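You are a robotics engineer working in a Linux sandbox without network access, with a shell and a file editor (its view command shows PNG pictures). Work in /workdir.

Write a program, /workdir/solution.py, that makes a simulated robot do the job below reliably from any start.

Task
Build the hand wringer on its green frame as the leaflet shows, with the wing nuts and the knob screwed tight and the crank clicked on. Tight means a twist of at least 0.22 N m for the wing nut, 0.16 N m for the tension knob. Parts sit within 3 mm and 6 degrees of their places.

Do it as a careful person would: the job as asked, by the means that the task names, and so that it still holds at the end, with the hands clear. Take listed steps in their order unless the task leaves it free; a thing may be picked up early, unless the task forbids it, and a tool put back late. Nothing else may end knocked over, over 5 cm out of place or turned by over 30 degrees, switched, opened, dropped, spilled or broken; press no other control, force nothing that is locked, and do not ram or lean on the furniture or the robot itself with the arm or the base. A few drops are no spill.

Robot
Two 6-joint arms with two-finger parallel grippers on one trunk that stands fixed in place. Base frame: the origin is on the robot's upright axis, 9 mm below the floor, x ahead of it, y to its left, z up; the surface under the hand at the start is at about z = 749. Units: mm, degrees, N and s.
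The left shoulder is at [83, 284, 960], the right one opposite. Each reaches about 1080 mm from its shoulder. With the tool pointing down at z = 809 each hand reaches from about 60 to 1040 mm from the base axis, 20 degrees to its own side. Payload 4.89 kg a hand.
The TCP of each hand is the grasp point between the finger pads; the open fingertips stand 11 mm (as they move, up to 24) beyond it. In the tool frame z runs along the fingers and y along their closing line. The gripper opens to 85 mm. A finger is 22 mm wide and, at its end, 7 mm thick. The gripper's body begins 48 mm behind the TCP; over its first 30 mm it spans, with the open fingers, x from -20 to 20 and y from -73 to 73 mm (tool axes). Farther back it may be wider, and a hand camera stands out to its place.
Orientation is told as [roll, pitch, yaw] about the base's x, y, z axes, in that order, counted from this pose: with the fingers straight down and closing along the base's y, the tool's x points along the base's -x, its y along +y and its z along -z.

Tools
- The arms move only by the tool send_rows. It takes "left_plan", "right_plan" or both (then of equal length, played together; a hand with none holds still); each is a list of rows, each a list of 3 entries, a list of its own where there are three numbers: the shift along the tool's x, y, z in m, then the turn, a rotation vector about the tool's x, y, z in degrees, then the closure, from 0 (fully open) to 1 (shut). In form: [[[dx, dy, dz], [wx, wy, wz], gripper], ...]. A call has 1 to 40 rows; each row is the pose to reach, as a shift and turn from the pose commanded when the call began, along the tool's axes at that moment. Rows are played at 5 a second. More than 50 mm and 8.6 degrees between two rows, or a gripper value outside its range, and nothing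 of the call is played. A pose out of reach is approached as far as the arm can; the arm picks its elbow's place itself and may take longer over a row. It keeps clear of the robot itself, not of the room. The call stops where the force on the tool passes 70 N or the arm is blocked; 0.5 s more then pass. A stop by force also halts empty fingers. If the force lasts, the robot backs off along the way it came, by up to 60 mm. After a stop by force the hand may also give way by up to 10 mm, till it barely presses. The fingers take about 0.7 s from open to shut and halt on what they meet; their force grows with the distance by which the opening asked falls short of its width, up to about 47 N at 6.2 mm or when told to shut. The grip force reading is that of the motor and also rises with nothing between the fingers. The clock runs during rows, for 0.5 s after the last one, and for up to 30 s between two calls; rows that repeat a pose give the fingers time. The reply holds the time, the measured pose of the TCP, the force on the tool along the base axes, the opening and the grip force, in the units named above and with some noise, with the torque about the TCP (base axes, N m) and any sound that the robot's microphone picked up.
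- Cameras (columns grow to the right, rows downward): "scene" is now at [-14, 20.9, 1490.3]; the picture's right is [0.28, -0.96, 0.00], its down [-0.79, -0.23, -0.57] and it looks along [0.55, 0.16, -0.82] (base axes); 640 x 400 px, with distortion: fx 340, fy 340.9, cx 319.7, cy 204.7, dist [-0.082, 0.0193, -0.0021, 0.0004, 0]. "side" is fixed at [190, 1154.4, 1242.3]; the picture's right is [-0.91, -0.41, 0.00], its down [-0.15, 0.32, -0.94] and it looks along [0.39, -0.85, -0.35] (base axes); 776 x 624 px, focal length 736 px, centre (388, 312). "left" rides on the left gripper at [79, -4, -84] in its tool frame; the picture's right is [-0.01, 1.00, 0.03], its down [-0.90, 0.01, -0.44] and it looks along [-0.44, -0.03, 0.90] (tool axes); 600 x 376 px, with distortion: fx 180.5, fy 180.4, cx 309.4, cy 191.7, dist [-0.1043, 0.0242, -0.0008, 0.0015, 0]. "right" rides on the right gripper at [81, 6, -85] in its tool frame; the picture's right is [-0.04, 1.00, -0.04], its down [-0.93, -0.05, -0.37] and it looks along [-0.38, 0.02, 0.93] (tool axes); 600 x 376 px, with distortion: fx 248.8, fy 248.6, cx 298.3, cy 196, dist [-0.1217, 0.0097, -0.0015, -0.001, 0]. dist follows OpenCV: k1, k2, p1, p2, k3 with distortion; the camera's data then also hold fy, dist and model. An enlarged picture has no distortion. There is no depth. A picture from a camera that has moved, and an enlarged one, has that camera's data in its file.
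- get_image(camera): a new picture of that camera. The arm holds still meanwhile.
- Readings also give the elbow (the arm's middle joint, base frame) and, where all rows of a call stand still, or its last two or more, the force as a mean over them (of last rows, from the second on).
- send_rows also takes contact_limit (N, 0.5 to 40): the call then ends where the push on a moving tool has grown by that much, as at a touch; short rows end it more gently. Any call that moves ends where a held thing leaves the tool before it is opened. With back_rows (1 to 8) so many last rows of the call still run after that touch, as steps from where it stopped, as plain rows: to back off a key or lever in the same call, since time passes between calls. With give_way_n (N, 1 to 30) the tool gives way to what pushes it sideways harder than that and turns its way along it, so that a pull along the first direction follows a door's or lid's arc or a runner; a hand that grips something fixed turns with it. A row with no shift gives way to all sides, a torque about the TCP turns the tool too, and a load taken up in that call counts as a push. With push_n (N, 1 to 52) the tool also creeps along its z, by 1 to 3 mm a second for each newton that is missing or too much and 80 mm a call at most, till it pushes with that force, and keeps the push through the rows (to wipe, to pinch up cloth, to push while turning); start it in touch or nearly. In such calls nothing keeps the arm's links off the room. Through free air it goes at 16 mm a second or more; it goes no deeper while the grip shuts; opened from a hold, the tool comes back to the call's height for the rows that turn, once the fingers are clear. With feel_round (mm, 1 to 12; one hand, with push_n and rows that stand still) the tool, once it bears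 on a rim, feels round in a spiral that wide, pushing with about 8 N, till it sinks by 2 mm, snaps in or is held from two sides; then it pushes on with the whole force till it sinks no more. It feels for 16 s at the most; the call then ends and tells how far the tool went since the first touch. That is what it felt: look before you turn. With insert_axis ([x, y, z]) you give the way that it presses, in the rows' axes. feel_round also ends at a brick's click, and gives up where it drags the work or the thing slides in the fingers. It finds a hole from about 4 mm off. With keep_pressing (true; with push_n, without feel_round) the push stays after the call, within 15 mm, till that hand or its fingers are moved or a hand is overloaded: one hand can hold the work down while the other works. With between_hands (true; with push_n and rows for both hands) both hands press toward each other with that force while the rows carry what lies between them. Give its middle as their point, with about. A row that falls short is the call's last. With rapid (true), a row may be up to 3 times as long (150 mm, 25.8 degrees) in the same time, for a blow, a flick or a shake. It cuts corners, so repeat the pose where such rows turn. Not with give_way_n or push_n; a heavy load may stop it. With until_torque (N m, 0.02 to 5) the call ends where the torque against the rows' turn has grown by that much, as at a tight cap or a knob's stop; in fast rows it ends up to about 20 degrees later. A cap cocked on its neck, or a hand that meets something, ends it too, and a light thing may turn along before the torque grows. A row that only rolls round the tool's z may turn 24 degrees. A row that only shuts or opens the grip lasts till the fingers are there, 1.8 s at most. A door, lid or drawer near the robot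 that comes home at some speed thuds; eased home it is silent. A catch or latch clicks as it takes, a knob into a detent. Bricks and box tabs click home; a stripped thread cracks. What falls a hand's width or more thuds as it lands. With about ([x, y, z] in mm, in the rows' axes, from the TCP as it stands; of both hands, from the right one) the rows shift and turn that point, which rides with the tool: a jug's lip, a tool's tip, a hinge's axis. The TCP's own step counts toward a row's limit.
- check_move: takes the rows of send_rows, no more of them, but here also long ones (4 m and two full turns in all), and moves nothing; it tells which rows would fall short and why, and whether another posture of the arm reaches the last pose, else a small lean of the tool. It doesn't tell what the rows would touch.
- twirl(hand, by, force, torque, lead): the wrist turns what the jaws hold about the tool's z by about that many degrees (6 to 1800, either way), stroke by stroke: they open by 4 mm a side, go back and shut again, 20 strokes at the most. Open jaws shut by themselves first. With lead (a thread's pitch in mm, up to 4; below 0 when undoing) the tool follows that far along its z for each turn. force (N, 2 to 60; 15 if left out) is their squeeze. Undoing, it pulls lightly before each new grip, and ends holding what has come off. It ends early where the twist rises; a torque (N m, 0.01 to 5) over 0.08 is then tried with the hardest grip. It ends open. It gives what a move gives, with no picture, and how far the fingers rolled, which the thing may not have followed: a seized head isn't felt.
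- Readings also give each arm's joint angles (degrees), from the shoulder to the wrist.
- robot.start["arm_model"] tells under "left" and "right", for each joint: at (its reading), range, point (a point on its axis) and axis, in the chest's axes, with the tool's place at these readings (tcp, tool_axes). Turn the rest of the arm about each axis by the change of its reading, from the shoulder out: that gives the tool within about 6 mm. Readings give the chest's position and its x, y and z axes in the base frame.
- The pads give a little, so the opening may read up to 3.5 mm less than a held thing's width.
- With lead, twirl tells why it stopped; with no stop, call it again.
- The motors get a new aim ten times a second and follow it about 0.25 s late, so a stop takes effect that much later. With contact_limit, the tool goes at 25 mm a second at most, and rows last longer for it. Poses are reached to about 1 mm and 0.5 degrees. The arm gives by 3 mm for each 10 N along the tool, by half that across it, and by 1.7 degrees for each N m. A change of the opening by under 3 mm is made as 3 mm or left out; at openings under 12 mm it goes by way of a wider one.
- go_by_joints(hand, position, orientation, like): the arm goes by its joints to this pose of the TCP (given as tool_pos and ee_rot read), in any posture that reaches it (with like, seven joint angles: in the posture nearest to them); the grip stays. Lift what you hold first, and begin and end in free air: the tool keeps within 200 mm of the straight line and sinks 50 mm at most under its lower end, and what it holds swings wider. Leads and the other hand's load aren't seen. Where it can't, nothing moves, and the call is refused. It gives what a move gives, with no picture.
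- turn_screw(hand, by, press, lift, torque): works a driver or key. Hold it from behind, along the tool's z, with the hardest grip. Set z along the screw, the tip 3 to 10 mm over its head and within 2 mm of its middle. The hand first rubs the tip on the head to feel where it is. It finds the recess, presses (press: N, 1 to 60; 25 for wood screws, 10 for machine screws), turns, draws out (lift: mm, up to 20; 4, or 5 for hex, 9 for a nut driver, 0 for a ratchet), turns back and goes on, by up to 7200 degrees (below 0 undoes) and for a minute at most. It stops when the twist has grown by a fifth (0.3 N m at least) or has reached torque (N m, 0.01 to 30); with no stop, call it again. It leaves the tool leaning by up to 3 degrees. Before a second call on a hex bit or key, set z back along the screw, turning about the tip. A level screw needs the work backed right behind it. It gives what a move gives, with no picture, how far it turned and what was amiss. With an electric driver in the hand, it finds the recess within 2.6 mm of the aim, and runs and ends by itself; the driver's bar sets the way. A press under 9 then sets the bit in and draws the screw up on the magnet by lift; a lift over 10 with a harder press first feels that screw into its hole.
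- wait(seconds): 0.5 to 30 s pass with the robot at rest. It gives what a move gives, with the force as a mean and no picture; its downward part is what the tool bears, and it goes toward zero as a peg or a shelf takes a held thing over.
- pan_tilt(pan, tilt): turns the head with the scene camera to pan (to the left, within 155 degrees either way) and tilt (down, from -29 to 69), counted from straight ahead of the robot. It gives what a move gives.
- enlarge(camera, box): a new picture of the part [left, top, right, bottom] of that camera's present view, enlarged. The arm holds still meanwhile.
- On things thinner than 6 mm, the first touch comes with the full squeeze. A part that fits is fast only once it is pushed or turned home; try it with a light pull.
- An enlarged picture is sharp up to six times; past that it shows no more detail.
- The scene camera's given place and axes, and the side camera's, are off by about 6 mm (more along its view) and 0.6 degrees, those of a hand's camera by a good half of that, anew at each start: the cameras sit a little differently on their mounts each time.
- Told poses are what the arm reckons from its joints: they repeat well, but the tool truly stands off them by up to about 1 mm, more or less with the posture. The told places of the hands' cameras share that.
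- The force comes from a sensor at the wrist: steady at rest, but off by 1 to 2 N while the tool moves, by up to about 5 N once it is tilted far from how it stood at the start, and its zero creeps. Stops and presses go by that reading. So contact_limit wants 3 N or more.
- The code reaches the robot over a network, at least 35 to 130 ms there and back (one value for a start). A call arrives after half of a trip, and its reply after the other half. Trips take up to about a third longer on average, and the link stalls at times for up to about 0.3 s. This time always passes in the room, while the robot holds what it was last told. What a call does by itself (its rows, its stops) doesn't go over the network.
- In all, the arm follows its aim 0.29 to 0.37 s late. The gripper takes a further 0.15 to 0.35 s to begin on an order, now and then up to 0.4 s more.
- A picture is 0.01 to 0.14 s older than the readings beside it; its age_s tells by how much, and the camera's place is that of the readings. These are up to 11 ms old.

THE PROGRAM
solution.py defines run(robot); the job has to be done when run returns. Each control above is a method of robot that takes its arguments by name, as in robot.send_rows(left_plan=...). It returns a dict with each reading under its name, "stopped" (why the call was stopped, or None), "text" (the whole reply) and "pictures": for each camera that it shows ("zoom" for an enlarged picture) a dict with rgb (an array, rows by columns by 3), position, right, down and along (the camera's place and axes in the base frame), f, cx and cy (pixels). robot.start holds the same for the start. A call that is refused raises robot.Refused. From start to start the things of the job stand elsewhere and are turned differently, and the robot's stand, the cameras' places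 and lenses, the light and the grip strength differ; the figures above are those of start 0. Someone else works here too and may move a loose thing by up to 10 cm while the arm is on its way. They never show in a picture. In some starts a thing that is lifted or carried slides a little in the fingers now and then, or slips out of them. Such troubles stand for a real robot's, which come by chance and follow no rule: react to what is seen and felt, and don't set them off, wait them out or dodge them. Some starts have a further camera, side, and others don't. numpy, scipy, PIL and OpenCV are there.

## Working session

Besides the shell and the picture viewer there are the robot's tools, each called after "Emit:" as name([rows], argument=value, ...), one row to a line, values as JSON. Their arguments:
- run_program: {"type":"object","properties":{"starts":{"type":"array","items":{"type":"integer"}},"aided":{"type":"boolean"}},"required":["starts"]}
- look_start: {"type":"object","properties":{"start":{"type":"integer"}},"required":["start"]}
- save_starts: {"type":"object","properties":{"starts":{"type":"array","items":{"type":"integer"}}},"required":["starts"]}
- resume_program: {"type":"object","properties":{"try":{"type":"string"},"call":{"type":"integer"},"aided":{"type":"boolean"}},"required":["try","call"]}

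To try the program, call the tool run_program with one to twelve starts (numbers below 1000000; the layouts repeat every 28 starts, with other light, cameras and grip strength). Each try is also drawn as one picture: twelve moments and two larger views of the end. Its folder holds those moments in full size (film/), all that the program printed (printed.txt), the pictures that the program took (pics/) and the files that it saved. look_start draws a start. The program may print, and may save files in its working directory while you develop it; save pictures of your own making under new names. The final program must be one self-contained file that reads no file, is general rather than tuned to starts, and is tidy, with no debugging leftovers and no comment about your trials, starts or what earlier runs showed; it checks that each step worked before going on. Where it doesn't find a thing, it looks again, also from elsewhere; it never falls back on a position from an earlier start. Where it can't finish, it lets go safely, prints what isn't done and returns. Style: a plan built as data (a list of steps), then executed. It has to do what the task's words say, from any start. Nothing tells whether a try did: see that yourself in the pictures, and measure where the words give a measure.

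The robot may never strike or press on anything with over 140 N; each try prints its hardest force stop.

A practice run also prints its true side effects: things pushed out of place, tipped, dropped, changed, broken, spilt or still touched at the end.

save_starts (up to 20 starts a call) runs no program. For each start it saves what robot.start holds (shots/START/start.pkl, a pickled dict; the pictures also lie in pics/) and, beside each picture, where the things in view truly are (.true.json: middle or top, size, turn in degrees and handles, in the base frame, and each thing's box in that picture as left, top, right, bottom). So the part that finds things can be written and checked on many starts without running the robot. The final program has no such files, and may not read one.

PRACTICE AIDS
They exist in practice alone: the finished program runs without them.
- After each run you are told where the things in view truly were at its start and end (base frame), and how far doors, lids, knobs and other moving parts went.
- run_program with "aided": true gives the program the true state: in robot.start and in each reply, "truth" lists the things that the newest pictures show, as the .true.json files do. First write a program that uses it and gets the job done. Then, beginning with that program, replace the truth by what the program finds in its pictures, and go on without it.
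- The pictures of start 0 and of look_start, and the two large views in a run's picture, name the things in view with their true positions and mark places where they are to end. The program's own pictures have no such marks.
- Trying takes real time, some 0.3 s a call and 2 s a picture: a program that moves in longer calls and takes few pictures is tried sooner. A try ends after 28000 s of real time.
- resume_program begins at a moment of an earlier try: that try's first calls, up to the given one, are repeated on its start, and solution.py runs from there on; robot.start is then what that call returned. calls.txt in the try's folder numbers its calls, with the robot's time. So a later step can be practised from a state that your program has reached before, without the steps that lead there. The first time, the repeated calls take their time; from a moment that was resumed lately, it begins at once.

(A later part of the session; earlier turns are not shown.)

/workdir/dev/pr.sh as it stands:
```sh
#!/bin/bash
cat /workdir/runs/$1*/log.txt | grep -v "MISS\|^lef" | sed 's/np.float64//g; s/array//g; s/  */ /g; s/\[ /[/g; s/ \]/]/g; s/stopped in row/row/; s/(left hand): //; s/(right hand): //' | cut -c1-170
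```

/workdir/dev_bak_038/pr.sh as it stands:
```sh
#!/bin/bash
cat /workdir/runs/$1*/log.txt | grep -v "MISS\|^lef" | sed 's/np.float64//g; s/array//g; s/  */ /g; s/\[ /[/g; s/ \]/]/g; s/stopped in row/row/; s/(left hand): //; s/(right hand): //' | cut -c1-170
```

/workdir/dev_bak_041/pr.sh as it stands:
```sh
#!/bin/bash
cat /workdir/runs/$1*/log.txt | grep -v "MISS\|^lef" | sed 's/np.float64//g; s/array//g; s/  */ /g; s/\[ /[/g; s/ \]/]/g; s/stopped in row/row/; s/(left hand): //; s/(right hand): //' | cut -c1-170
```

Emit:
run_program(starts=[273,301,278,279,280,281,282,283], aided=true)

```text
start 273: the program ran to its end; ended at 1393 s after 640 calls; force stops 0; side effects: none; picture: runs/048_start273/film.png
truly, at the start (base frame, mm): drip pan middle [560.0, 274.0, 759.0], turned -105.0 degrees; pale bearing block middle [534.0, 117.0, 760.0], turned -154.0 degrees; dark bearing block middle [628.0, 249.0, 765.0], turned 5.0 degrees; coil spring middle [593.0, -7.0, 762.0], turned -60.0 degrees; feed board middle [697.0, -157.0, 754.0], turned -7.0 degrees; pale bearing block middle [486.0, 42.0, 760.0], turned 52.0 degrees; dark bearing block middle [535.0, 466.0, 765.0], turned -154.0 degrees; coil spring middle [780.0, 282.0, 762.0], turned 122.0 degrees; feed board middle [602.0, -271.0, 754.0], turned -19.0 degrees; grey roller middle [642.0, 593.0, 779.0], turned 71.0 degrees; white roller middle [660.0, 672.0, 779.0], turned 71.0 degrees; pressure bar middle [728.0, 479.0, 754.0], turned -11.0 degrees; top bridge middle [470.0, 278.0, 758.0], turned -97.0 degrees; gear guard middle [596.0, 406.0, 802.0], turned 115.0 degrees; wing nut middle [608.0, 50.0, 757.0], turned 145.0 degrees; wing nut middle [775.0, 204.0, 757.0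], turned 157.0 degrees
truly, at the end (base frame, mm): drip pan middle [700.0, 242.0, 767.0], turned -94.0 degrees; pale bearing block middle [691.0, 139.0, 818.0], turned -94.0 degrees; dark bearing block middle [691.0, 139.0, 894.0], turned 86.0 degrees; coil spring middle [706.0, 348.0, 913.0], turned -35.0 degrees; feed board middle [638.0, 248.0, 834.0], turned 86.0 degrees; pale bearing block middle [706.0, 348.0, 818.0], turned 86.0 degrees; dark bearing block middle [706.0, 348.0, 894.0], turned -94.0 degrees; coil spring middle [691.0, 139.0, 914.0], turned -17.0 degrees; feed board middle [759.0, 238.0, 834.0], turned 86.0 degrees; grey roller middle [700.0, 241.0, 830.0], turned -4.0 degrees; white roller middle [700.0, 250.0, 876.0], turned -4.0 degrees; pressure bar middle [700.0, 242.0, 934.0], turned 86.0 degrees; top bridge middle [700.0, 242.0, 956.0], turned -94.0 degrees; gear guard middle [708.0, 376.0, 852.0], turned -94.0 degrees; wing nut middle [681.0, 349.0, 969.0], turned -71.0 degrees; wing nut middle [718.0, 136.0, 969.0], turned -98.0 degrees
Fitting the pressure bar: the pressure bar slipped from the fingers.
The wringer is built.

start 301: the program ran to its end; ended at 1542 s after 763 calls; force stops 0; side effects: none; picture: runs/048_start301/film.png
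truly, at the start (base frame, mm): drip pan middle [560.0, 274.0, 759.0], turned -105.0 degrees; pale bearing block middle [534.0, 117.0, 760.0], turned -154.0 degrees; dark bearing block middle [628.0, 249.0, 765.0], turned 5.0 degrees; coil spring middle [593.0, -7.0, 762.0], turned -60.0 degrees; feed board middle [697.0, -157.0, 754.0], turned -7.0 degrees; pale bearing block middle [486.0, 42.0, 760.0], turned 52.0 degrees; dark bearing block middle [535.0, 466.0, 765.0], turned -154.0 degrees; coil spring middle [780.0, 282.0, 762.0], turned 122.0 degrees; feed board middle [602.0, -271.0, 754.0], turned -19.0 degrees; grey roller middle [642.0, 593.0, 779.0], turned 71.0 degrees; white roller middle [660.0, 672.0, 779.0], turned 71.0 degrees; pressure bar middle [728.0, 479.0, 754.0], turned -11.0 degrees; top bridge middle [470.0, 278.0, 758.0], turned -97.0 degrees; gear guard middle [596.0, 406.0, 802.0], turned 115.0 degrees; wing nut middle [608.0, 50.0, 757.0], turned 145.0 degrees; wing nut middle [775.0, 204.0, 757.0], turned 157.0 degrees
truly, at the end (base frame, mm): drip pan middle [699.0, 243.0, 767.0], turned -94.0 degrees; pale bearing block middle [691.0, 139.0, 818.0], turned -94.0 degrees; dark bearing block middle [692.0, 139.0, 893.0], turned 86.0 degrees; coil spring middle [706.0, 347.0, 913.0], turned -34.0 degrees; feed board middle [639.0, 247.0, 834.0], turned 86.0 degrees; pale bearing block middle [706.0, 348.0, 818.0], turned 86.0 degrees; dark bearing block middle [707.0, 348.0, 893.0], turned -94.0 degrees; coil spring middle [691.0, 138.0, 913.0], turned -3.0 degrees; feed board middle [760.0, 238.0, 834.0], turned 86.0 degrees; grey roller middle [700.0, 241.0, 830.0], turned -4.0 degrees; white roller middle [700.0, 251.0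, 876.0], turned -4.0 degrees; pressure bar middle [700.0, 242.0, 933.0], turned 86.0 degrees; top bridge middle [699.0, 242.0, 956.0], turned -94.0 degrees; gear guard middle [709.0, 375.0, 852.0], turned -94.0 degrees; wing nut middle [681.0, 349.0, 969.0], turned -71.0 degrees; wing nut middle [718.0, 136.0, 969.0], turned -99.0 degrees
Fitting the gear guard: the gear guard does not go in as it is held.
The wringer is built.

start 278: the program ran to its end; ended at 1375 s after 638 calls; force stops 0; side effects: none; picture: runs/048_start278/film.png
truly, at the start (base frame, mm): drip pan middle [429.0, 240.0, 744.0], turned -81.0 degrees; pale bearing block middle [351.0, -305.0, 745.0], turned -113.0 degrees; dark bearing block middle [435.0, 4.0, 750.0], turned -128.0 degrees; coil spring middle [420.0, 361.0, 747.0], turned -14.0 degrees; feed board middle [667.0, 17.0, 739.0], turned -74.0 degrees; pale bearing block middle [553.0, 54.0, 745.0], turned -132.0 degrees; dark bearing block middle [646.0, 427.0, 750.0], turned -130.0 degrees; coil spring middle [367.0, 44.0, 747.0], turned 144.0 degrees; feed board middle [603.0, -217.0, 739.0], turned 29.0 degrees; grey roller middle [542.0, 608.0, 764.0], turned 63.0 degrees; white roller middle [569.0, 684.0, 764.0], turned 63.0 degrees; pressure bar middle [499.0, 497.0, 739.0], turned 5.0 degrees; top bridge middle [345.0, 202.0, 743.0], turned -86.0 degrees; gear guard middle [497.0, 370.0, 787.0], turned 163.0 degrees; wing nut middle [485.0, 89.0, 742.0], turned 155.0 degrees; wing nut middle [375.0, -25.0, 742.0], turned 150.0 degrees
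truly, at the end (base frame, mm): drip pan middle [572.0, 227.0, 752.0], turned 91.0 degrees; pale bearing block middle [574.0, 122.0, 803.0], turned 91.0 degrees; dark bearing block middle [570.0, 332.0, 878.0], turned -89.0 degrees; coil spring middle [570.0, 332.0, 898.0], turned -13.0 degrees; feed board middle [633.0, 227.0, 819.0], turned -89.0 degrees; pale bearing block middle [570.0, 332.0, 803.0], turned -89.0 degrees; dark bearing block middle [574.0, 122.0, 878.0], turned -89.0 degrees; coil spring middle [574.0, 122.0, 898.0], turned -170.0 degrees; feed board middle [512.0, 225.0, 819.0], turned 91.0 degrees; grey roller middle [573.0, 225.0, 815.0], turned 1.0 degrees; white roller middle [573.0, 235.0, 861.0], turned 1.0 degrees; pressure bar middle [573.0, 228.0, 918.0], turned -89.0 degrees; top bridge middle [573.0, 227.0, 941.0], turned -89.0 degrees; gear guard middle [570.0, 360.0, 837.0], turned -89.0 degrees; wing nut middle [601.0, 122.0, 954.0], turned 88.0 degrees; wing nut middle [544.0, 331.0, 954.0], turned -62.0 degrees
Fitting the wing nut: the wing nut slipped from the fingers.
The wringer is built.

start 279: the program ran to its end; ended at 1356 s after 634 calls; force stops 0; side effects: none; picture: runs/048_start279/film.png
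truly, at the start (base frame, mm): drip pan middle [479.0, 209.0, 748.0], turned -100.0 degrees; pale bearing block middle [666.0, 316.0, 748.0], turned -169.0 degrees; dark bearing block middle [531.0, 79.0, 754.0], turned 180.0 degrees; coil spring middle [365.0, 33.0, 751.0], turned 87.0 degrees; feed board middle [621.0, -133.0, 743.0], turned -18.0 degrees; pale bearing block middle [424.0, -14.0, 748.0], turned 6.0 degrees; dark bearing block middle [684.0, 47.0, 754.0], turned -170.0 degrees; coil spring middle [504.0, 379.0, 751.0], turned -102.0 degrees; feed board middle [552.0, -268.0, 743.0], turned -30.0 degrees; grey roller middle [617.0, 561.0, 768.0], turned 114.0 degrees; white roller middle [576.0, 630.0, 768.0], turned 114.0 degrees; pressure bar middle [575.0, 464.0, 743.0], turned 12.0 degrees; top bridge middle [377.0, 295.0, 747.0], turned -98.0 degrees; gear guard middle [562.0, 381.0, 791.0], turned 178.0 degrees; wing nut middle [364.0, -106.0, 746.0], turned 38.0 degrees; wing nut middle [537.0, 201.0, 746.0], turned 97.0 degrees
truly, at the end (base frame, mm): drip pan middle [601.0, 194.0, 756.0], turned -91.0 degrees; pale bearing block middle [598.0, 90.0, 806.0], turned 89.0 degrees; dark bearing block middle [598.0, 90.0, 882.0], turned 89.0 degrees; coil spring middle [598.0, 90.0, 902.0], turned 116.0 degrees; feed board middle [660.0, 194.0, 823.0], turned 89.0 degrees; pale bearing block middle [600.0, 300.0, 806.0], turned 89.0 degrees; dark bearing block middle [601.0, 300.0, 882.0], turned 89.0 degrees; coil spring middle [600.0, 300.0, 902.0], turned -103.0 degrees; feed board middle [539.0, 195.0, 823.0], turned 89.0 degrees; grey roller middle [600.0, 193.0, 819.0], turned -1.0 degrees; white roller middle [600.0, 202.0,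 864.0], turned -1.0 degrees; pressure bar middle [599.0, 195.0, 922.0], turned 90.0 degrees; top bridge middle [599.0, 194.0, 945.0], turned 89.0 degrees; gear guard middle [601.0, 327.0, 841.0], turned -91.0 degrees; wing nut middle [575.0, 299.0, 958.0], turned 118.0 degrees; wing nut middle [624.0, 89.0, 958.0], turned -96.0 degrees
The wringer is built.

start 280: the program ran to its end; ended at 1209 s after 546 calls; force stops 0; side effects: none; picture: runs/048_start280/film.png
truly, at the start (base frame, mm): drip pan middle [509.0, 210.0, 760.0], turned -100.0 degrees; pale bearing block middle [497.0, 344.0, 761.0], turned -136.0 degrees; dark bearing block middle [507.0, 478.0, 766.0], turned 172.0 degrees; coil spring middle [351.0, 46.0, 763.0], turned -152.0 degrees; feed board middle [596.0, -159.0, 755.0], turned -10.0 degrees; pale bearing block middle [546.0, 84.0, 761.0], turned 33.0 degrees; dark bearing block middle [657.0, -34.0, 766.0], turned 129.0 degrees; coil spring middle [432.0, 54.0, 763.0], turned -59.0 degrees; feed board middle [526.0, -272.0, 755.0], turned 21.0 degrees; grey roller middle [727.0, 588.0, 780.0], turned 103.0 degrees; white roller middle [699.0, 664.0, 780.0], turned 103.0 degrees; pressure bar middle [812.0, 331.0, 755.0], turned 156.0 degrees; top bridge middle [398.0, 227.0, 759.0], turned -95.0 degrees; gear guard middle [552.0, 415.0, 803.0], turned -83.0 degrees; wing nut middle [448.0, -109.0, 758.0], turned -13.0 degrees; wing nut middle [327.0, -303.0, 758.0], turned 42.0 degrees
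truly, at the end (base frame, mm): drip pan middle [621.0, 218.0, 768.0], turned -97.0 degrees; pale bearing block middle [632.0, 323.0, 819.0], turned -97.0 degrees; dark bearing block middle [633.0, 323.0, 894.0], turned 83.0 degrees; coil spring middle [610.0, 114.0, 914.0], turned -129.0 degrees; feed board middle [681.0, 212.0, 835.0], turned -97.0 degrees; pale bearing block middle [608.0, 115.0, 819.0], turned -97.0 degrees; dark bearing block middle [610.0, 115.0, 894.0], turned 83.0 degrees; coil spring middle [633.0, 323.0, 914.0], turned -37.0 degrees; feed board middle [561.0, 226.0, 835.0], turned 83.0 degrees; grey roller middle [621.0, 217.0, 831.0], turned -7.0 degrees; white roller middle [622.0, 227.0, 876.0], turned -7.0 degrees; pressure bar middle [621.0, 218.0, 934.0], turned 83.0 degrees; top bridge middle [621.0, 218.0, 957.0], turned -96.0 degrees; gear guard middle [637.0, 351.0, 853.0], turned -96.0 degrees; wing nut middle [635.0, 111.0, 970.0], turned 159.0 degrees; wing nut middle [607.0, 326.0, 970.0], turned 150.0 degrees
The wringer is built.

start 281: the program ran to its end; ended at 1197 s after 553 calls; force stops 0; side effects: none; picture: runs/048_start281/film.png
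truly, at the start (base frame, mm): drip pan middle [634.0, 144.0, 743.0], turned -75.0 degrees; pale bearing block middle [495.0, 325.0, 743.0], turned 81.0 degrees; dark bearing block middle [671.0, -84.0, 749.0], turned 41.0 degrees; coil spring middle [869.0, 154.0, 746.0], turned -150.0 degrees; feed board middle [821.0, -130.0, 738.0], turned 66.0 degrees; pale bearing block middle [676.0, -415.0, 743.0], turned -54.0 degrees; dark bearing block middle [571.0, -89.0, 749.0], turned -167.0 degrees; coil spring middle [637.0, -520.0, 746.0], turned 110.0 degrees; feed board middle [714.0, 288.0, 738.0], turned -176.0 degrees; grey roller middle [652.0, 429.0, 763.0], turned 125.0 degrees; white roller middle [598.0, 489.0, 763.0], turned 125.0 degrees; pressure bar middle [786.0, -313.0, 738.0], turned -176.0 degrees; top bridge middle [558.0, 80.0, 742.0], turned -80.0 degrees; gear guard middle [497.0, 259.0, 786.0], turned -31.0 degrees; wing nut middle [786.0, -446.0, 741.0], turned -117.0 degrees; wing nut middle [528.0, -237.0, 741.0], turned 77.0 degrees
truly, at the end (base frame, mm): drip pan middle [749.0, 59.0, 751.0], turned -84.0 degrees; pale bearing block middle [760.0, -45.0, 801.0], turned 97.0 degrees; dark bearing block middle [760.0, -45.0, 877.0], turned -83.0 degrees; coil spring middle [735.0, 164.0, 897.0], turned -114.0 degrees; feed board middle [808.0, 67.0, 818.0], turned -83.0 degrees; pale bearing block middle [735.0, 164.0, 801.0], turned -83.0 degrees; dark bearing block middle [735.0, 164.0, 877.0], turned -83.0 degrees; coil spring middle [759.0, -45.0, 897.0], turned 148.0 degrees; feed board middle [687.0, 52.0, 818.0], turned 97.0 degrees; grey roller middle [749.0, 57.0, 814.0], turned 7.0 degrees; white roller middle [748.0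, 67.0, 859.0], turned 7.0 degrees; pressure bar middle [749.0, 60.0, 917.0], turned -83.0 degrees; top bridge middle [747.0, 59.0, 940.0], turned -83.0 degrees; gear guard middle [732.0, 191.0, 836.0], turned -83.0 degrees; wing nut middle [786.0, -43.0, 953.0], turned -167.0 degrees; wing nut middle [710.0, 160.0, 953.0], turned 161.0 degrees
The wringer is built.

start 282: the program ran to its end; ended at 1231 s after 552 calls; force stops 0; side effects: none; picture: runs/048_start282/film.png
truly, at the start (base frame, mm): drip pan middle [656.0, 209.0, 753.0], turned -123.0 degrees; pale bearing block middle [620.0, 356.0, 753.0], turned -69.0 degrees; dark bearing block middle [402.0, 174.0, 759.0], turned -119.0 degrees; coil spring middle [301.0, -265.0, 756.0], turned 150.0 degrees; feed board middle [519.0, -131.0, 748.0], turned 12.0 degrees; pale bearing block middle [327.0, 7.0, 753.0], turned -143.0 degrees; dark bearing block middle [538.0, 67.0, 759.0], turned 130.0 degrees; coil spring middle [293.0, -83.0, 756.0], turned 124.0 degrees; feed board middle [489.0, -239.0, 748.0], turned 179.0 degrees; grey roller middle [611.0, 592.0, 773.0], turned 91.0 degrees; white roller middle [600.0, 672.0, 773.0], turned 91.0 degrees; pressure bar middle [582.0, 446.0, 748.0], turned -14.0 degrees; top bridge middle [311.0, 188.0, 752.0], turned -89.0 degrees; gear guard middle [486.0, 397.0, 796.0], turned -104.0 degrees; wing nut middle [422.0, -322.0, 751.0], turned 65.0 degrees; wing nut middle [440.0, 274.0, 751.0], turned -41.0 degrees
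truly, at the end (base frame, mm): drip pan middle [539.0, 217.0, 761.0], turned -92.0 degrees; pale bearing block middle [543.0, 322.0, 811.0], turned -92.0 degrees; dark bearing block middle [543.0, 322.0, 887.0], turned -92.0 degrees; coil spring middle [535.0, 112.0, 907.0], turned 147.0 degrees; feed board middle [479.0, 218.0, 828.0], turned 88.0 degrees; pale bearing block middle [535.0, 112.0, 811.0], turned -92.0 degrees; dark bearing block middle [535.0, 112.0, 887.0], turned 88.0 degrees; coil spring middle [544.0, 322.0, 907.0], turned 180.0 degrees; feed board middle [600.0, 214.0, 828.0], turned -92.0 degrees; grey roller middle [540.0, 215.0, 823.0], turned -2.0 degrees; white roller middle [541.0, 225.0, 869.0], turned -2.0 degrees; pressure bar middle [540.0, 216.0, 927.0], turned -92.0 degrees; top bridge middle [539.0, 216.0, 950.0], turned -92.0 degrees; gear guard middle [545.0, 349.0, 846.0], turned -92.0 degrees; wing nut middle [562.0, 110.0, 963.0], turned -100.0 degrees; wing nut middle [518.0, 322.0, 963.0], turned -68.0 degrees
Fitting the drip pan: the drip pan slipped from the fingers.
The wringer is built.

start 283: the program ran to its end; ended at 1253 s after 599 calls; force stops 0; side effects: none; picture: runs/048_start283/film.png
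truly, at the start (base frame, mm): drip pan middle [489.0, 112.0, 748.0], turned 98.0 degrees; pale bearing block middle [647.0, 363.0, 749.0], turned -135.0 degrees; dark bearing block middle [618.0, -84.0, 754.0], turned -20.0 degrees; coil spring middle [370.0, -363.0, 751.0], turned 17.0 degrees; feed board middle [582.0, -194.0, 743.0], turned -9.0 degrees; pale bearing block middle [336.0, -43.0, 749.0], turned -142.0 degrees; dark bearing block middle [355.0, -146.0, 754.0], turned -43.0 degrees; coil spring middle [395.0, -231.0, 751.0], turned 116.0 degrees; feed board middle [520.0, -265.0, 743.0], turned -11.0 degrees; grey roller middle [679.0, 472.0, 768.0], turned 75.0 degrees; white roller middle [682.0, 555.0, 768.0], turned 74.0 degrees; pressure bar middle [674.0, 198.0, 743.0], turned 95.0 degrees; top bridge middle [373.0, 162.0, 747.0], turned -98.0 degrees; gear guard middle [484.0, 396.0, 791.0], turned -139.0 degrees; wing nut middle [485.0, 536.0, 746.0], turned 6.0 degrees; wing nut middle [433.0, 8.0, 746.0], turned 97.0 degrees
truly, at the end (base frame, mm): drip pan middle [581.0, 162.0, 756.0], turned 86.0 degrees; pale bearing block middle [574.0, 58.0, 807.0], turned -94.0 degrees; dark bearing block middle [575.0, 58.0, 882.0], turned -94.0 degrees; coil spring middle [576.0, 57.0, 902.0], turned 14.0 degrees; feed board middle [642.0, 158.0, 823.0], turned 87.0 degrees; pale bearing block middle [589.0, 267.0, 807.0], turned -94.0 degrees; dark bearing block middle [590.0, 267.0, 882.0], turned 86.0 degrees; coil spring middle [590.0, 267.0, 902.0], turned 157.0 degrees; feed board middle [521.0, 166.0, 823.0], turned 86.0 degrees; grey roller middle [582.0, 160.0, 819.0], turned -4.0 degrees; white roller middle [583.0, 170.0, 864.0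], turned -4.0 degrees; pressure bar middle [582.0, 162.0, 922.0], turned -94.0 degrees; top bridge middle [581.0, 162.0, 945.0], turned -94.0 degrees; gear guard middle [591.0, 294.0, 841.0], turned -94.0 degrees; wing nut middle [601.0, 55.0, 958.0], turned -100.0 degrees; wing nut middle [563.0, 268.0, 958.0], turned 111.0 degrees
Fitting the top bridge: the top bridge slipped from the fingers.
The wringer is built.
```

```bash
cd /workdir/dev; python3 near.py 048 2>&1 | tail -40; ./pr.sh 048_start273 | grep -E "draw|relay"; ./pr.sh 048_start301 | grep -E "draw|relay"
```

```text
048_273 cal1.98 | coil:seat 0.59/1.82 | SLIP(196 dz206) | gear:hidden | gear:f(9,-1) | T0.46@0.5 | T0.36@-0.2 | tensi:f(26,8) | T0.26@1.7 | square 0.69 | MISS | MISS | MISS | push T -3.03 45N snap
048_278 cal2.93 | drip:f(4,5,5,5,-0) | wing:f(15,16,16,8) | T0.40@0.7 | SLIP(379 dz39) | T0.40@0.2 | T0.25@1.4 | square 0.69 | push T -2.55 35N snap
048_279 cal2.01 | drip:f(3,5,4,0) | coil:seat 0.57/0.42 | coil:seat 0.63/0.47 | wing:f(14,14,8) | T0.35@0.8 | T0.41@0.4 | T0.26@0.8 | square 0.68 | push T -2.13 30N snap
048_280 cal4.01 | coil:seat 0.62/1.61 | T0.37@0.8 | T0.36@0.4 | T0.26@1.6 | MISS | push T -2.46 42N snap
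048_281 cal3.02 | loc coil 0.55 | coil:seat 0.62/0.81 | gear:guide 0.56 | T0.40@1.0 | T0.39@0.4 | T0.25@1.3 | MISS | MISS | push T -2.3 31N snap
048_282 cal2.73 | SLIP(52 dz97) | coil:seat 0.66/0.58 | T0.38@0.9 | T0.48@-0.4 | T0.25@1.0 | square 0.65 | push T -3.11 32N snap
048_283 MISS | cal3.4 | drip:f(5,7,3,6,2) | coil:seat 0.67/0.72 | coil:seat 0.56/1.46 | press:seat 0.92/2.27 | SLIP(237 dz62) | loc wing 0.31 | T0.36@1.0 | T0.41@-0.4 | T0.26@1.1 | push T -2.77 26N snap
048_301 cal2.97 | loc coil 0.6 | coil:seat 0.49/2.03 | loc coil 0.58 | coil:seat 0.64/1.92 | gear:hidden | gear:hidden | gear:hidden | gear:hidden | gear:hidden | gear:hidden | gear:hidden | gear:hidden | gear:hidden | gear:hidden | gear:hidden | gear:hidden | gear:hidden | gear:hidden | gear:hidden | gear:hidden | gear:hidden | gear:hidden | gear:hidden | gear:hidden | gear:hidden | gear:hidden | gear:hidden | gear:hidden | gear:f(7,7,7,6,7,7,6,6,7,7,7,7,6,6,6,6,7,6,6,6,7,6,6,7) | T0.37@0.9 | T0.40@-0.6 | T0.25@0.6 | push T -2.77 33N snap
relay dark bearing block left 36 13.0 1.0 [580.42 253.29 748.22] [0. 0. 1.]
relay wing nut right 39.8 13.0 6.0 [580.42 43.94 757.22] [0. 1. 0.]
relay wing nut right 39.8 13.0 4.53 [580.42 33.29 748.22] [0. 0. 1.]
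draw out wing nut left 32.96 6.3 42 18.07 [-160. 280.]
relay wing nut left 39.8 13.0 6.0 [600.42 473.29 748.22] [0. 0. 1.]
relay dark bearing block left 36 13.0 1.0 [578.92 252.7 747.24] [0. 0. 1.]
relay wing nut right 39.8 13.0 6.0 [578.92 43.35 756.24] [0. 1. 0.]
relay wing nut right 39.8 13.0 4.53 [578.92 32.7 747.24] [0. 0. 1.]
draw out wing nut left 32.79 6.28 42 18.39 [-160. 280.]
relay wing nut left 39.8 13.0 4.53 [598.92 472.7 747.24] [0. 0. 1.]
```

```bash
cd /workdir/dev && cat p7_job.py
```

```text
# ---------------------------------------------------------------- the fitting of the parts

AROUND = tuple(shift(*turn(z=angle)[:3, 0] * radius)
               for radius, angles in ((1.1, (0, 180, 90, 270)), (1.6, (45, 225, 135, 315)), (2.4, range(0, 360, 60)))
               for angle in angles)
LENGTHWISE = (shift(y=2), shift(y=-2), shift(x=1.2), shift(x=-1.2), turn(z=0.8), turn(z=-0.8), shift(y=4), shift(y=-4))


@dataclass
class Step:
    kind: Kind
    seat: np.ndarray          # the part's place, in the frame's axes
    entry: float              # how far from its place it comes to its guides
    put: str = "lower"        # the skill that puts it on
    secure: str = None        # the skill that then makes it fast
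    back: tuple = (0, 0, 1)   # the direction from which it comes
    slide: float = 0.0        # how far it may be left to slide down its guides
    nudges: tuple = AROUND    # what to try where it catches on the way
    thread: float = 0.0       # how far above its place its thread begins
    twist: float = 0.0        # with which it is tight, N m


def pose_in_guides(pictures, step, seat, screens):
    """The best fit, with its support, of the step's part anywhere on its way to the seat."""
    shape, back = step.kind.shape, np.array(step.back)
    twists = [turn(*back * angle) for angle in range(0, 360 // len(step.kind.twins), 12)] if step.secure else [UPRIGHT]
    tilts = [UPRIGHT] + [turn(*25 * axis) for axis in (X, -X, Y, -Y) if step.thread]
    guesses = sorted((seat @ shift(*back * way) @ twist @ tilt
                      for way in np.arange(0, step.entry + 6, 3) for twist in twists for tilt in tilts),
                     key=lambda pose: -sum(promise(picture, shape, inv(picture.pose) @ pose, screens) for picture in pictures))
    fits = [refine(pictures, shape, guess, (3, 3, 3, 6, 6, 6), reaches, screens, seat)
            for guess in [seat] + guesses[:5] for reaches in ((2, 1, 0.6), (8, 6, 4, 3, 2, 1, 0.6))]
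    return max(fits, key=lambda fit: fit[1] * sum(evidence(picture, shape, fit[0], screens) for picture in pictures))


def is_home(step, pose):
    """Whether a part at this pose, in its seat's axes, is in its place, or is set to be made fast there."""
    shape, back = step.kind.shape, np.array(step.back)
    if step.secure:
        return np.linalg.norm(pose[:3, 3] * (back == 0)) < 2.5 and back @ pose[:3, :3] @ back > 0.99
    longest = np.eye(3)[np.argmax(shape.high - shape.low)]
    ends = [shape.centre + side * longest * (shape.high - shape.low) for side in pm(0.3)]
    return np.linalg.norm(apply(pose - UPRIGHT, ends if step.kind in (SPRING, *ROLLERS) else shape.corners), axis=1).max() < 3.2


class Builder(Handler):
    def ways_down(self, step):
        """The ways to lower the part toward its seat, each with the height at which the hand must let go."""
        seat, ways, spare = self.frame.pose @ step.seat, [], self.of(step.kind, "loose")
        for arm, grasp in itertools.product(self.arms, step.kind.holds):
            reached = None
            for height in np.r_[step.entry + 60, np.arange(step.entry + 15, step.slide, -12), np.arange(step.slide, -1, -2)]:
                if not self.is_clear(arm, [lifted(seat, height) @ grasp.pose], grasp.opening, 2.0, skip=spare):
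                    break
                reached = height
            if reached is not None and reached <= step.slide:
                cost = grasp.cost + reached / 7 + strain(arm, lifted(seat, reached) @ grasp.pose)
                ways.append(Way(cost, arm, grasp, lifted(seat, step.entry + 15), step.seat, reached))
        return ways

    def ways_along(self, kind, seats, path, ease=13):
        """The ways to hold the part in which it can be led along path(seat), each with the best seat for it."""
        ways = []
        for arm, grasp in itertools.product(self.arms, kind.holds):
            tools = [[self.frame.pose @ pose @ grasp.pose for pose in path(seat)] for seat in seats]
            costs = [max(strain(arm, tool) for tool in way) for way in tools]
            for k in np.argsort(costs):
                if costs[k] < math.inf and self.is_clear(arm, tools[k], grasp.width + ease, 2.0, skip=self.of(kind, "loose")):
                    ways.append(Way(grasp.cost + costs[k], arm, grasp, tools[k][0] @ inv(grasp.pose), seats[k]))
                    break
        return ways

    def sight(self, arm, points):
        """Measures the load and the frame in one picture; returns the frame's pose as this hand sees it."""
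        picture = self.measure_load(arm, [points])
        screens = self.screens(picture, arm, self.frame) + [(arm.load.thing.kind.shape, picture.tool @ arm.load.pose)]
        pose, support = refine([picture], FRAME.shape, self.frame.pose, (1, 1, 0.7, 0.05, 0.05, 0.1), (2, 1, 0.6), screens)
        say(" guide", support, six_of(inv(self.frame.pose) @ pose))
        return pose if support > 0.4 else self.frame.pose

    def feed(self, arm, step, seat, end, near):
        """Leads the load into its guides, from the entry toward the end (both are distances from the seat), till it
        meets something. Where that is not yet near, it is nudged, first the way that it was pushed aside, and tried
        again. Returns the distance reached."""
        load, back, start = arm.load, np.array(step.back), step.entry + 4
        limit = 4.5 if load.thing.kind.shape.radius > 62 else 10

        def at(way):
            return load.tool_at(seat @ shift(*back * way) @ nudge)
        untried, best, yieldings = [UPRIGHT], math.inf, 0
        while untried:
            nudge, ways = untried.pop(0), [start]
            while ways[-1] > end:
                ways.append(max(end, ways[-1] - (5 if 30 < ways[-1] < step.entry - 10 else 1.8)))
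            tools = [at(way) for way in ways[::4] if way > near]
            if apart(nudge, UPRIGHT)[0] > 4.5 or not self.is_clear(arm, tools, arm.gap, -1.0):
                continue
            arm.settle_at(at(start))
            arm.follow([at(way) for way in ways[1:]], contact_limit=limit)
            place = (inv(seat) @ arm.pose @ load.pose)[:3, 3]
            reached, aside = back @ place, (place - nudge[:3, 3]) * (back == 0)
            say(" feed", bool(arm.reply["stopped"]), six_of(inv(seat) @ arm.pose @ load.pose), aside, arm.force, arm.reply.get("heard"))
            if reached < near:
                return reached
            if reached < best - 2.2:
                untried, best = [nudge @ further for further in step.nudges], reached
            if np.linalg.norm(aside) > 1 and yieldings < 4:
                untried, yieldings = [shift(*1.4 * aside) @ nudge] + untried, yieldings + 1
            start = min(start, reached + 4)
            arm.move(at(start), 5)
            self.measure_load(arm)
        arm.move(shift(*seat[:3, :3] @ back * (step.entry + 15 - start)) @ arm.aim, 10)
        raise Trouble("the %s does not go in as it is held" % step.kind.name)

    def sits(self, arm, thing, seat):
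        """Whether the hand's camera shows the thing in this place."""
        shape = thing.kind.shape
        picture = arm.look(apply(seat, shape.corners))
        screens = self.screens(picture, arm, thing)
        ray = unit(apply(seat, shape.centre) - picture.pose[:3, 3])
        pose, support = refine([picture], shape, seat, (1, 1, 0.3, 0.3, 0.3, 0.5), (2.5, 1.5, 1, 0.6), screens, seat,
                               shake=thing.kind in ROLLERS)
        off = np.linalg.norm(np.cross(apply(pose - seat, shape.corners), ray), axis=1).max()
        say(" seated", support, off, six_of(inv(seat) @ pose), truth(self, thing, seat))
        case("seated", self, arm, picture, thing, seat, pose)
        if support < 0.6 - thing.kind.ragged or off > 3:
            return False
        thing.pose = seat
        return True

    def shows(self, arm, thing, step):
        return (self.stands if step.thread else self.sits)(arm, thing, self.frame.pose @ step.seat)

    def confirm(self, arm, thing, step):
        if not self.shows(arm, thing, step):
            thing.state = "lost"
            raise Trouble("the %s does not show in its place" % thing.kind.name)

    def lower(self, step):
        """Lowers a part into its guides, from above."""
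        way = self.fetch(step.kind, self.ways_down(step))
        arm, load, seat = way.arm, way.arm.load, self.frame.pose @ step.seat
        say("==", step.kind.name, arm.name, way.grasp.cost, "release at", way.release)
        self.bring(arm, way.goal)
        mouth = apply(lifted(seat, step.entry - 15), step.kind.shape.corners)
        seen = self.sight(arm, mouth + np.sign(mouth - mouth.mean(0)) * 15) @ step.seat
        reached = self.feed(arm, step, seen, way.release or -2, step.slide + 14 if way.release else 2.2)
        self.let_go(arm, "fitted", max(50, step.entry + 20 - reached))
        self.confirm(arm, load.thing, step)

    def start(self, step):
        """Sets a nut or a screw on its thread, and turns it till the thread has caught."""
        def path(seat):
            return [lifted(seat, step.entry + 15)] + [lifted(seat, step.thread - 2) @ turn(z=-a) for a in (0, 25, 50)]
        way = self.fetch(step.kind, self.ways_along(step.kind, [step.seat @ spin for spin in spins(20)], path))
        arm, load = way.arm, way.arm.load
        say("==", step.kind.name, arm.name, way.grasp.cost, lean_and_yaw(self.frame.pose @ way.seat @ way.grasp.pose))
        self.bring(arm, way.goal)
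        seat = self.sight(arm, apply(self.frame.pose @ step.seat, box(pm(40), pm(40), (-10, step.entry)))) @ way.seat
        reached = self.feed(arm, step, seat, step.thread - 5, step.thread + 3)
        arm.follow([load.tool_at(lifted(seat, reached - 1.5) @ turn(z=-angle)) for angle in range(0, 51, 5)])
        say(" turned", six_of(inv(seat) @ arm.pose @ load.pose), arm.force, arm.torque)
        self.let_go(arm, "fitted")

    def stands(self, arm, thing, seat):
        """Whether the hand's camera shows the nut or screw on the thread over this seat; if so, its pose is measured."""
        shape = thing.kind.shape
        picture = arm.look(apply(seat, box(pm(20), pm(20), (shape.high[2] - 20, shape.high[2] + 8))))
        screens = self.screens(picture, arm, thing)
        guesses = sorted((lifted(seat, height) @ turn(z=angle)
                          for height in range(0, 18, 3) for angle in range(0, 360 // len(thing.kind.twins), 10)),
                         key=lambda pose: promise(picture, shape, inv(picture.pose) @ pose, screens[-1:]))
        pose, support = max((refine([picture], shape, guess, (0.5, 0.5, 3, 0.1, 0.1, 8), (3, 2, 1, 0.6), screens)
                             for guess in guesses[-4:]), key=lambda fit: fit[1])
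        say(" seen", support, six_of(inv(seat) @ pose), truth(self, thing, pose))
        case("gauge", self, arm, picture, thing, thing.pose, pose)
        if support < 0.5 or np.linalg.norm((pose - seat)[:2, 3]) > 4:
            return False
        thing.pose = pose
        return True

    def way_over(self, thing, arms):
        """The arm that best gets over a nut or a screw, and its tool's poses on the way down, with the wrist wound up."""
        choices = []
        for arm, twin in itertools.product(arms, thing.kind.twins):
            tool = thing.pose @ twin @ thing.kind.wrench.pose
            path = [eased(arm, lifted(tool, height), 4 + height / 4) for height in (45, 25, 0)]
            if all(strain(arm, pose) < math.inf for pose in path):
                course, spin, _ = arm.posture(path[-1])
                choices.append((apart(tool, path[0])[1] - arm.side * course / 30 - spin / 1000, arm, path))
        if not choices:
            raise Trouble("no hand gets over the " + thing.kind.name)
        return min(choices, key=lambda choice: choice[0])[1:]

    def tighten(self, step, thing):
        """Turns a nut or a screw down, stroke by stroke, till the wrist feels well over the twist that it needs."""
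        kind, seat = step.kind, self.frame.pose @ step.seat
        grasp, period = kind.wrench, 360 / len(kind.twins)

        def height():
            return thing.pose[2, 3] - seat[2, 3]
        thing.pose = lifted(seat, height()) @ turn(z=heading((inv(seat) @ thing.pose)[:3, 0]))
        arm, path = self.way_over(thing, self.arms)
        self.go(arm, path[0], grasp.opening)
        self.confirm(arm, thing, step)
        arm, path = self.way_over(thing, [arm])
        self.go(arm, path[1])
        if arm.feel_to(path[2], 7, 5):
            raise Trouble("the fingers do not get round the " + kind.name)
        def st(n): say(n,six_of(inv(seat)@arm.pose@inv(grasp.pose))[:3],'F',arm.force,'T',arm.torque[2]-rest,'gap',arm.gap,arm.spin)      # dev
        for stroke in range(20):
            rest, angle = arm.torque[2], arm.spin + 135
            arm.set_gap(0)
            slow = height() - kind.pitch * angle / 360 < 1.5
            seated = arm.roll(angle, 6 if slow else 22.5, kind.pitch, until_torque=0.1)
            if seated or not stroke: st(" turn %d" % stroke)      # dev
            while seated and arm.torque[2] - rest < 1.55 * step.twist and arm.spin > -168:
                arm.roll(2)
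                st(" more")      # dev
            tight = arm.torque[2] - rest >= 1.55 * step.twist
            thing.pose = arm.aim @ inv(grasp.pose)
            arm.set_gap(grasp.opening)
            if tight:
                break
            arm.roll(-period * ((168 - arm.spin) // period))
            if stroke % 4 == 1:
                self.confirm(arm, thing, step)
                arm.settle_at(lifted(arm.aim, (thing.pose @ grasp.pose - arm.aim)[2, 3]))
        arm.move(eased(arm, lifted(arm.aim, 50), 15), 15, settle=1)
        self.confirm(arm, thing, step)
        if not tight or height() > 3.5:
            raise Trouble("the %s is not screwed down" % kind.name)

    def hook_on(self, step):
        """Hooks a board onto its pegs aslant, as the rollers leave no room for the hand, and lets it sink flat."""
        def ways(approach):
            return self.ways_along(step.kind, [lifted(step.seat, step.entry) @ turn(y=slant) for slant in range(18, 30, 2)],
                                   lambda seat: (lifted(seat, 8) @ shift(z=approach), lifted(seat, 8), lifted(seat, -3)), 6)
        way = self.fetch(step.kind, ways(40) + [replace(way, cost=way.cost + 3) for way in ways(18)])
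        arm, load = way.arm, way.arm.load
        say("==", step.kind.name, arm.name, way.grasp.cost, round(math.degrees(math.acos(way.seat[2, 2]))))
        self.bring(arm, way.goal)
        seat = self.sight(arm, apply(self.frame.pose @ step.seat, step.kind.shape.corners)) @ way.seat
        arm.feel_to(load.tool_at(lifted(seat, 8)), 6, 5)
        arm.settle_at(load.tool_at(lifted(seat, 4)))
        arm.feel_to(load.tool_at(lifted(seat, -5)), 4, 1)
        say(" touch", bool(arm.reply["stopped"]), (arm.pose @ load.pose - seat)[:3, 3] @ self.frame.pose[:3, :3], six_of(inv(seat) @ arm.pose @ load.pose)[3:], arm.force, arm.torque)
        self.let_go(arm, "fitted", 70, 6)
        if not self.shows(arm, load.thing, step):
            self.press_down(step, load.thing)

    def prod(self, thing, spots, push):
        """Brings a hand's shut fingertips 30 mm before one of the spots; returns the arm and the tool's pose at the spot."""
        turns = [turn(*unit(np.cross(-Z, push) + 0.001 * turn(z=way)[:3, 0]) * lean) @ turn(z=spin) @ DOWN if push[2] else
                 turn(*push * way) @ turn(*np.cross(-Z, push) * lean) @ turn(z=spin) @ DOWN
                 for way in ((0, 45, 90, 135, 180, 225, 270, 315) if push[2] else (0, -25, 25))
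                 for lean in ((15, 30, 45) if push[2] else (35, 45, 52))
                 for spin in heading(self.frame.pose[:3, 0]) + np.array((90, -90))]
        tools = [(arm, shift(*spot) @ T @ shift(z=-fingertip(0))) for arm in self.arms for spot in spots for T in turns]
        for arm, tool in sorted(tools, key=lambda choice: strain(*choice)):
            approach = [shift(*push * -way) @ backed(tool, back) for way, back in ((18, 0), (30, 0), (30, 25), (30, 50))]
            if strain(arm, tool) < math.inf and self.is_clear(arm, [tool], 0, 3, skip=[thing]) \
                    and self.is_clear(arm, approach, 0, 2):
                arm.set_gap(0)
                if self.way_to(arm, shift(*push * -30) @ tool):
                    self.go(arm, shift(*push * -30) @ tool)
                    return arm, tool
        raise Trouble("no hand gets at the " + thing.kind.name)

    def press_down(self, step, thing):
        """Presses a board flat onto its brackets."""
        seat = self.frame.pose @ step.seat
        arm, tool = self.prod(thing, apply(seat, [(-8, 0, 14), (-8, 30, 14), (-8, -30, 14)]), -Z)
        arm.feel_to(lifted(tool, -5), 8, 2)
        say(" pressed", apply(inv(seat) @ arm.pose, gripper(0).corners)[:, 2].min() - 12, arm.force, lean_and_yaw(tool))
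        arm.move(lifted(tool, 30), 10)
        arm.retreat()
        self.confirm(arm, thing, step)

    def find_square(self, seat):
        """The pose of the grey roller's square end."""
        views = [(arm, tool) for arm in self.arms for tool in self.viewpoints(arm, seat[:3, 3], 200, (20, 35, 50))]
        for arm, tool in sorted(views, key=lambda v: apply(inv(seat) @ v[1], v[0].mount[:3, 3])[1] + 10 * strain(*v))[:3]:
            self.go(arm, tool, FULL_GAP)
            picture = arm.look(apply(seat, SQUARE.corners))
            screens = self.screens(picture, arm, self.of(GREY)[0])
            fits = [refine([picture], SQUARE, seat @ turn(y=angle), (0.7, 1, 0.7, 0.1, 6, 0.1), (2, 1.2, 0.7, 0.4), screens, seat)
                    for angle in range(-45, 45, 10)]
            pose, support = max(fits, key=lambda fit: fit[1])
            say(" square", support, six_of(inv(seat) @ pose))
            dbg("square", picture, [(SQUARE, pose)])
            if support > 0.5:
                return pose
        raise Trouble("the roller's square does not show")

    def slide_on(self, step):
        """Slides the crank onto the square, whichever way that is turned."""
        square = inv(self.frame.pose) @ self.find_square(self.frame.pose @ step.seat)
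        seats = [square @ turn(y=angle) for angle in range(0, 360, 90)]
        way = self.fetch(step.kind, self.ways_along(step.kind, seats, lambda seat: [seat @ shift(y=-y) for y in (40, 20, 0)]))
        say("==", step.kind.name, way.arm.name, way.grasp.cost, six_of(way.seat))
        self.bring(way.arm, way.goal)
        self.measure_load(way.arm)
        self.feed(way.arm, step, self.frame.pose @ way.seat, 0, 8)
        self.let_go(way.arm, "fitted")

    def press_on(self, step, thing):
        """Pushes on the crank's hub till it clicks, or till it has borne more than any click takes."""
        seat = self.frame.pose @ step.seat
        push = seat[:3, 1] * [1, 1, 0]
        arm, tool = self.prod(thing, apply(seat, [(0, -31, 0)]), push)
        arm.feel_to(tool, 5, 2)
        for _ in range(18):
            home = any(sound in str(arm.reply.get("heard")) for sound in ("snap", "click")) or -arm.force @ push > 52
            if home or (arm.pose - tool)[:3, 3] @ push > 10:
                break
            arm.move(shift(*push * 1.8) @ arm.aim, settle=2)
        short = (tool - arm.pose)[:3, 3] @ push
        say(" pushed", home, short, arm.force, arm.reply.get("heard"))
        arm.move(shift(*push * -30) @ tool, 5)
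        arm.retreat()
        dbg("pressed", arm.look(apply(seat, box(pm(70), (-80, 0), pm(70)))))
        if not home or short > 0.5:
            thing.state = "lost"
            raise Trouble("the crank did not click on")

    def is_at(self, thing, step, within=30):
        off = (thing.pose - self.frame.pose @ step.seat)[:3, 3]
        return thing.kind is step.kind and np.linalg.norm(off * [1, 1, 0.2]) < within and off[2] > -25

    def account_for(self, thing, step):
        """Looks for a thing that is not where it should be: in the step's guides if it was near them, then on the table."""
        kind, seat = thing.kind, self.frame.pose @ step.seat
        space = np.vstack([apply(seat @ shift(*way * np.array(step.back)), kind.shape.corners) for way in (0, step.entry)])
        stops = self.round_trip(replace(thing, pose=seat), 3, thing) if self.is_at(thing, step, 80) else ()
        pictures = [arm.look(space) for arm in stops]
        pose, support = pose_in_guides(pictures, step, seat, self.screens(None, but=thing)) if pictures else (seat, 0)
        if pictures: say(" in guides", support, six_of(inv(seat) @ pose), truth(self, thing, pose))      # dev
        if pictures: dbg_guides(self, pictures, thing, pose)      # dev
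        self.things.remove(thing)
        try:
            in_guides = support > 0.7 - kind.ragged \
                or (not self.find_again(kind, thing.centre) and support > 0.55 - kind.ragged)
        except Trouble:
            self.things.append(thing)
            raise
        if in_guides and is_home(step, inv(seat) @ pose):
            self.things.append(Thing(kind, pose if step.secure else seat, "fitted"))
        elif in_guides:
            self.things.append(Thing(kind, pose, caught=max(45, step.entry + 15 - (pose - seat)[2, 3])))

    def perform(self, step):
        """Does one step; after trouble it looks how things now stand, and tries again. Returns whether it is done."""
        def placed():
            return [thing for thing in self.of(step.kind, "fitted") if self.is_at(thing, step)]
        troubles = []
        for arm in self.arms:
            arm.barred.clear()
        while len(troubles) < 14 and sum(isinstance(trouble, Missing) for trouble in troubles) < 2:
            try:
                for arm in self.arms if troubles else ():
                    self.free_hand(arm)
                for thing in [thing for thing in self.things if thing.state == "lost"]:
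                    self.account_for(thing, step)
                if not placed():
                    getattr(self, step.put)(step)
                for thing in placed() if step.secure else ():
                    getattr(self, step.secure)(step, thing)
                if placed():
                    return True
                raise Trouble("it is not in its place")
            except Exception as trouble:
                print("Fitting the %s: %s." % (step.kind.name, trouble))
                if not isinstance(trouble, Trouble): say("BUG", __import__("traceback").format_exc())      # dev
                troubles.append(trouble)
        return False

    def finish(self):
        """Sets down what is still held, and takes both hands away."""
        for action in (self.free_hand, self.leave_load, lambda arm: self.go(arm, None)):
            for arm in self.arms:
                try:
                    action(arm)
                except Exception as trouble:
                    print("Clearing the %s hand: %s." % (arm.name, trouble))


ENDS = (POST_Y, -POST_Y)
PLAN = [
    Step(PAN, shift(z=8), entry=76, nudges=LENGTHWISE),
    *[Step(PALE, shift(0, y, SLOT_FLOOR), entry=140, slide=74) for y in ENDS],
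    Step(GREY, shift(z=GREY_AXIS), entry=126, nudges=LENGTHWISE),
    Step(WHITE, shift(z=WHITE_AXIS), entry=80.5, nudges=(turn(y=7), *LENGTHWISE, turn(y=-7))),
    *[Step(DARK, shift(0, y, 128.3), entry=70, slide=24) for y in ENDS],
    *[Step(SPRING, shift(0, y, 151), entry=47) for y in ENDS],
    Step(BAR, shift(z=BAR_TOP - 12), entry=19, nudges=LENGTHWISE),
    Step(GUARD, shift(0, 133.7, 50), entry=106,
         nudges=(*AROUND[2:4], UPRIGHT, *AROUND[:8], turn(z=1.5), turn(z=-1.5), *AROUND[8:])),
    Step(BRIDGE, shift(z=POST_TOP), entry=29, nudges=(*AROUND[:4], turn(z=0.8), turn(z=-0.8), *AROUND[4:])),
    *[Step(NUT, shift(x, y, BRIDGE_TOP), entry=16.3, put="start", secure="tighten", thread=7.5, twist=0.22) for x, y in STUDS],
    Step(KNOB, shift(z=BAR_TOP), entry=27, put="start", secure="tighten", thread=6, twist=0.16),
    *[Step(BOARD, turn(z=side) @ shift(60, 0, 80), entry=11.3, put="hook_on") for side in (180, 0)],
    Step(CRANK, shift(0, -120.5, GREY_AXIS), entry=18.5, put="slide_on", secure="press_on", back=(0, -1, 0),
         nudges=(*(turn(x=90) @ nudge @ turn(x=-90) for nudge in AROUND), turn(y=5), turn(y=-5)))]


def run(robot):
    robot = Counted(robot)      # dev
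    builder, steps = Builder(robot), list(PLAN)
    try:
        builder.survey()
        surveyed(builder)      # dev
        while steps and builder.perform(steps[0]):
            say("DONE", steps[0].kind.name, robot._n, robot._clock, round(time.time() - T0), round(time.process_time()))
            save_state(builder, len(steps))      # dev
            steps.pop(0)
    except Exception as trouble:
        print("Looking round: %s." % trouble)
    builder.finish()
    print("Not fitted: %s." % ", ".join(step.kind.name for step in steps) if steps else "The wringer is built.")
```

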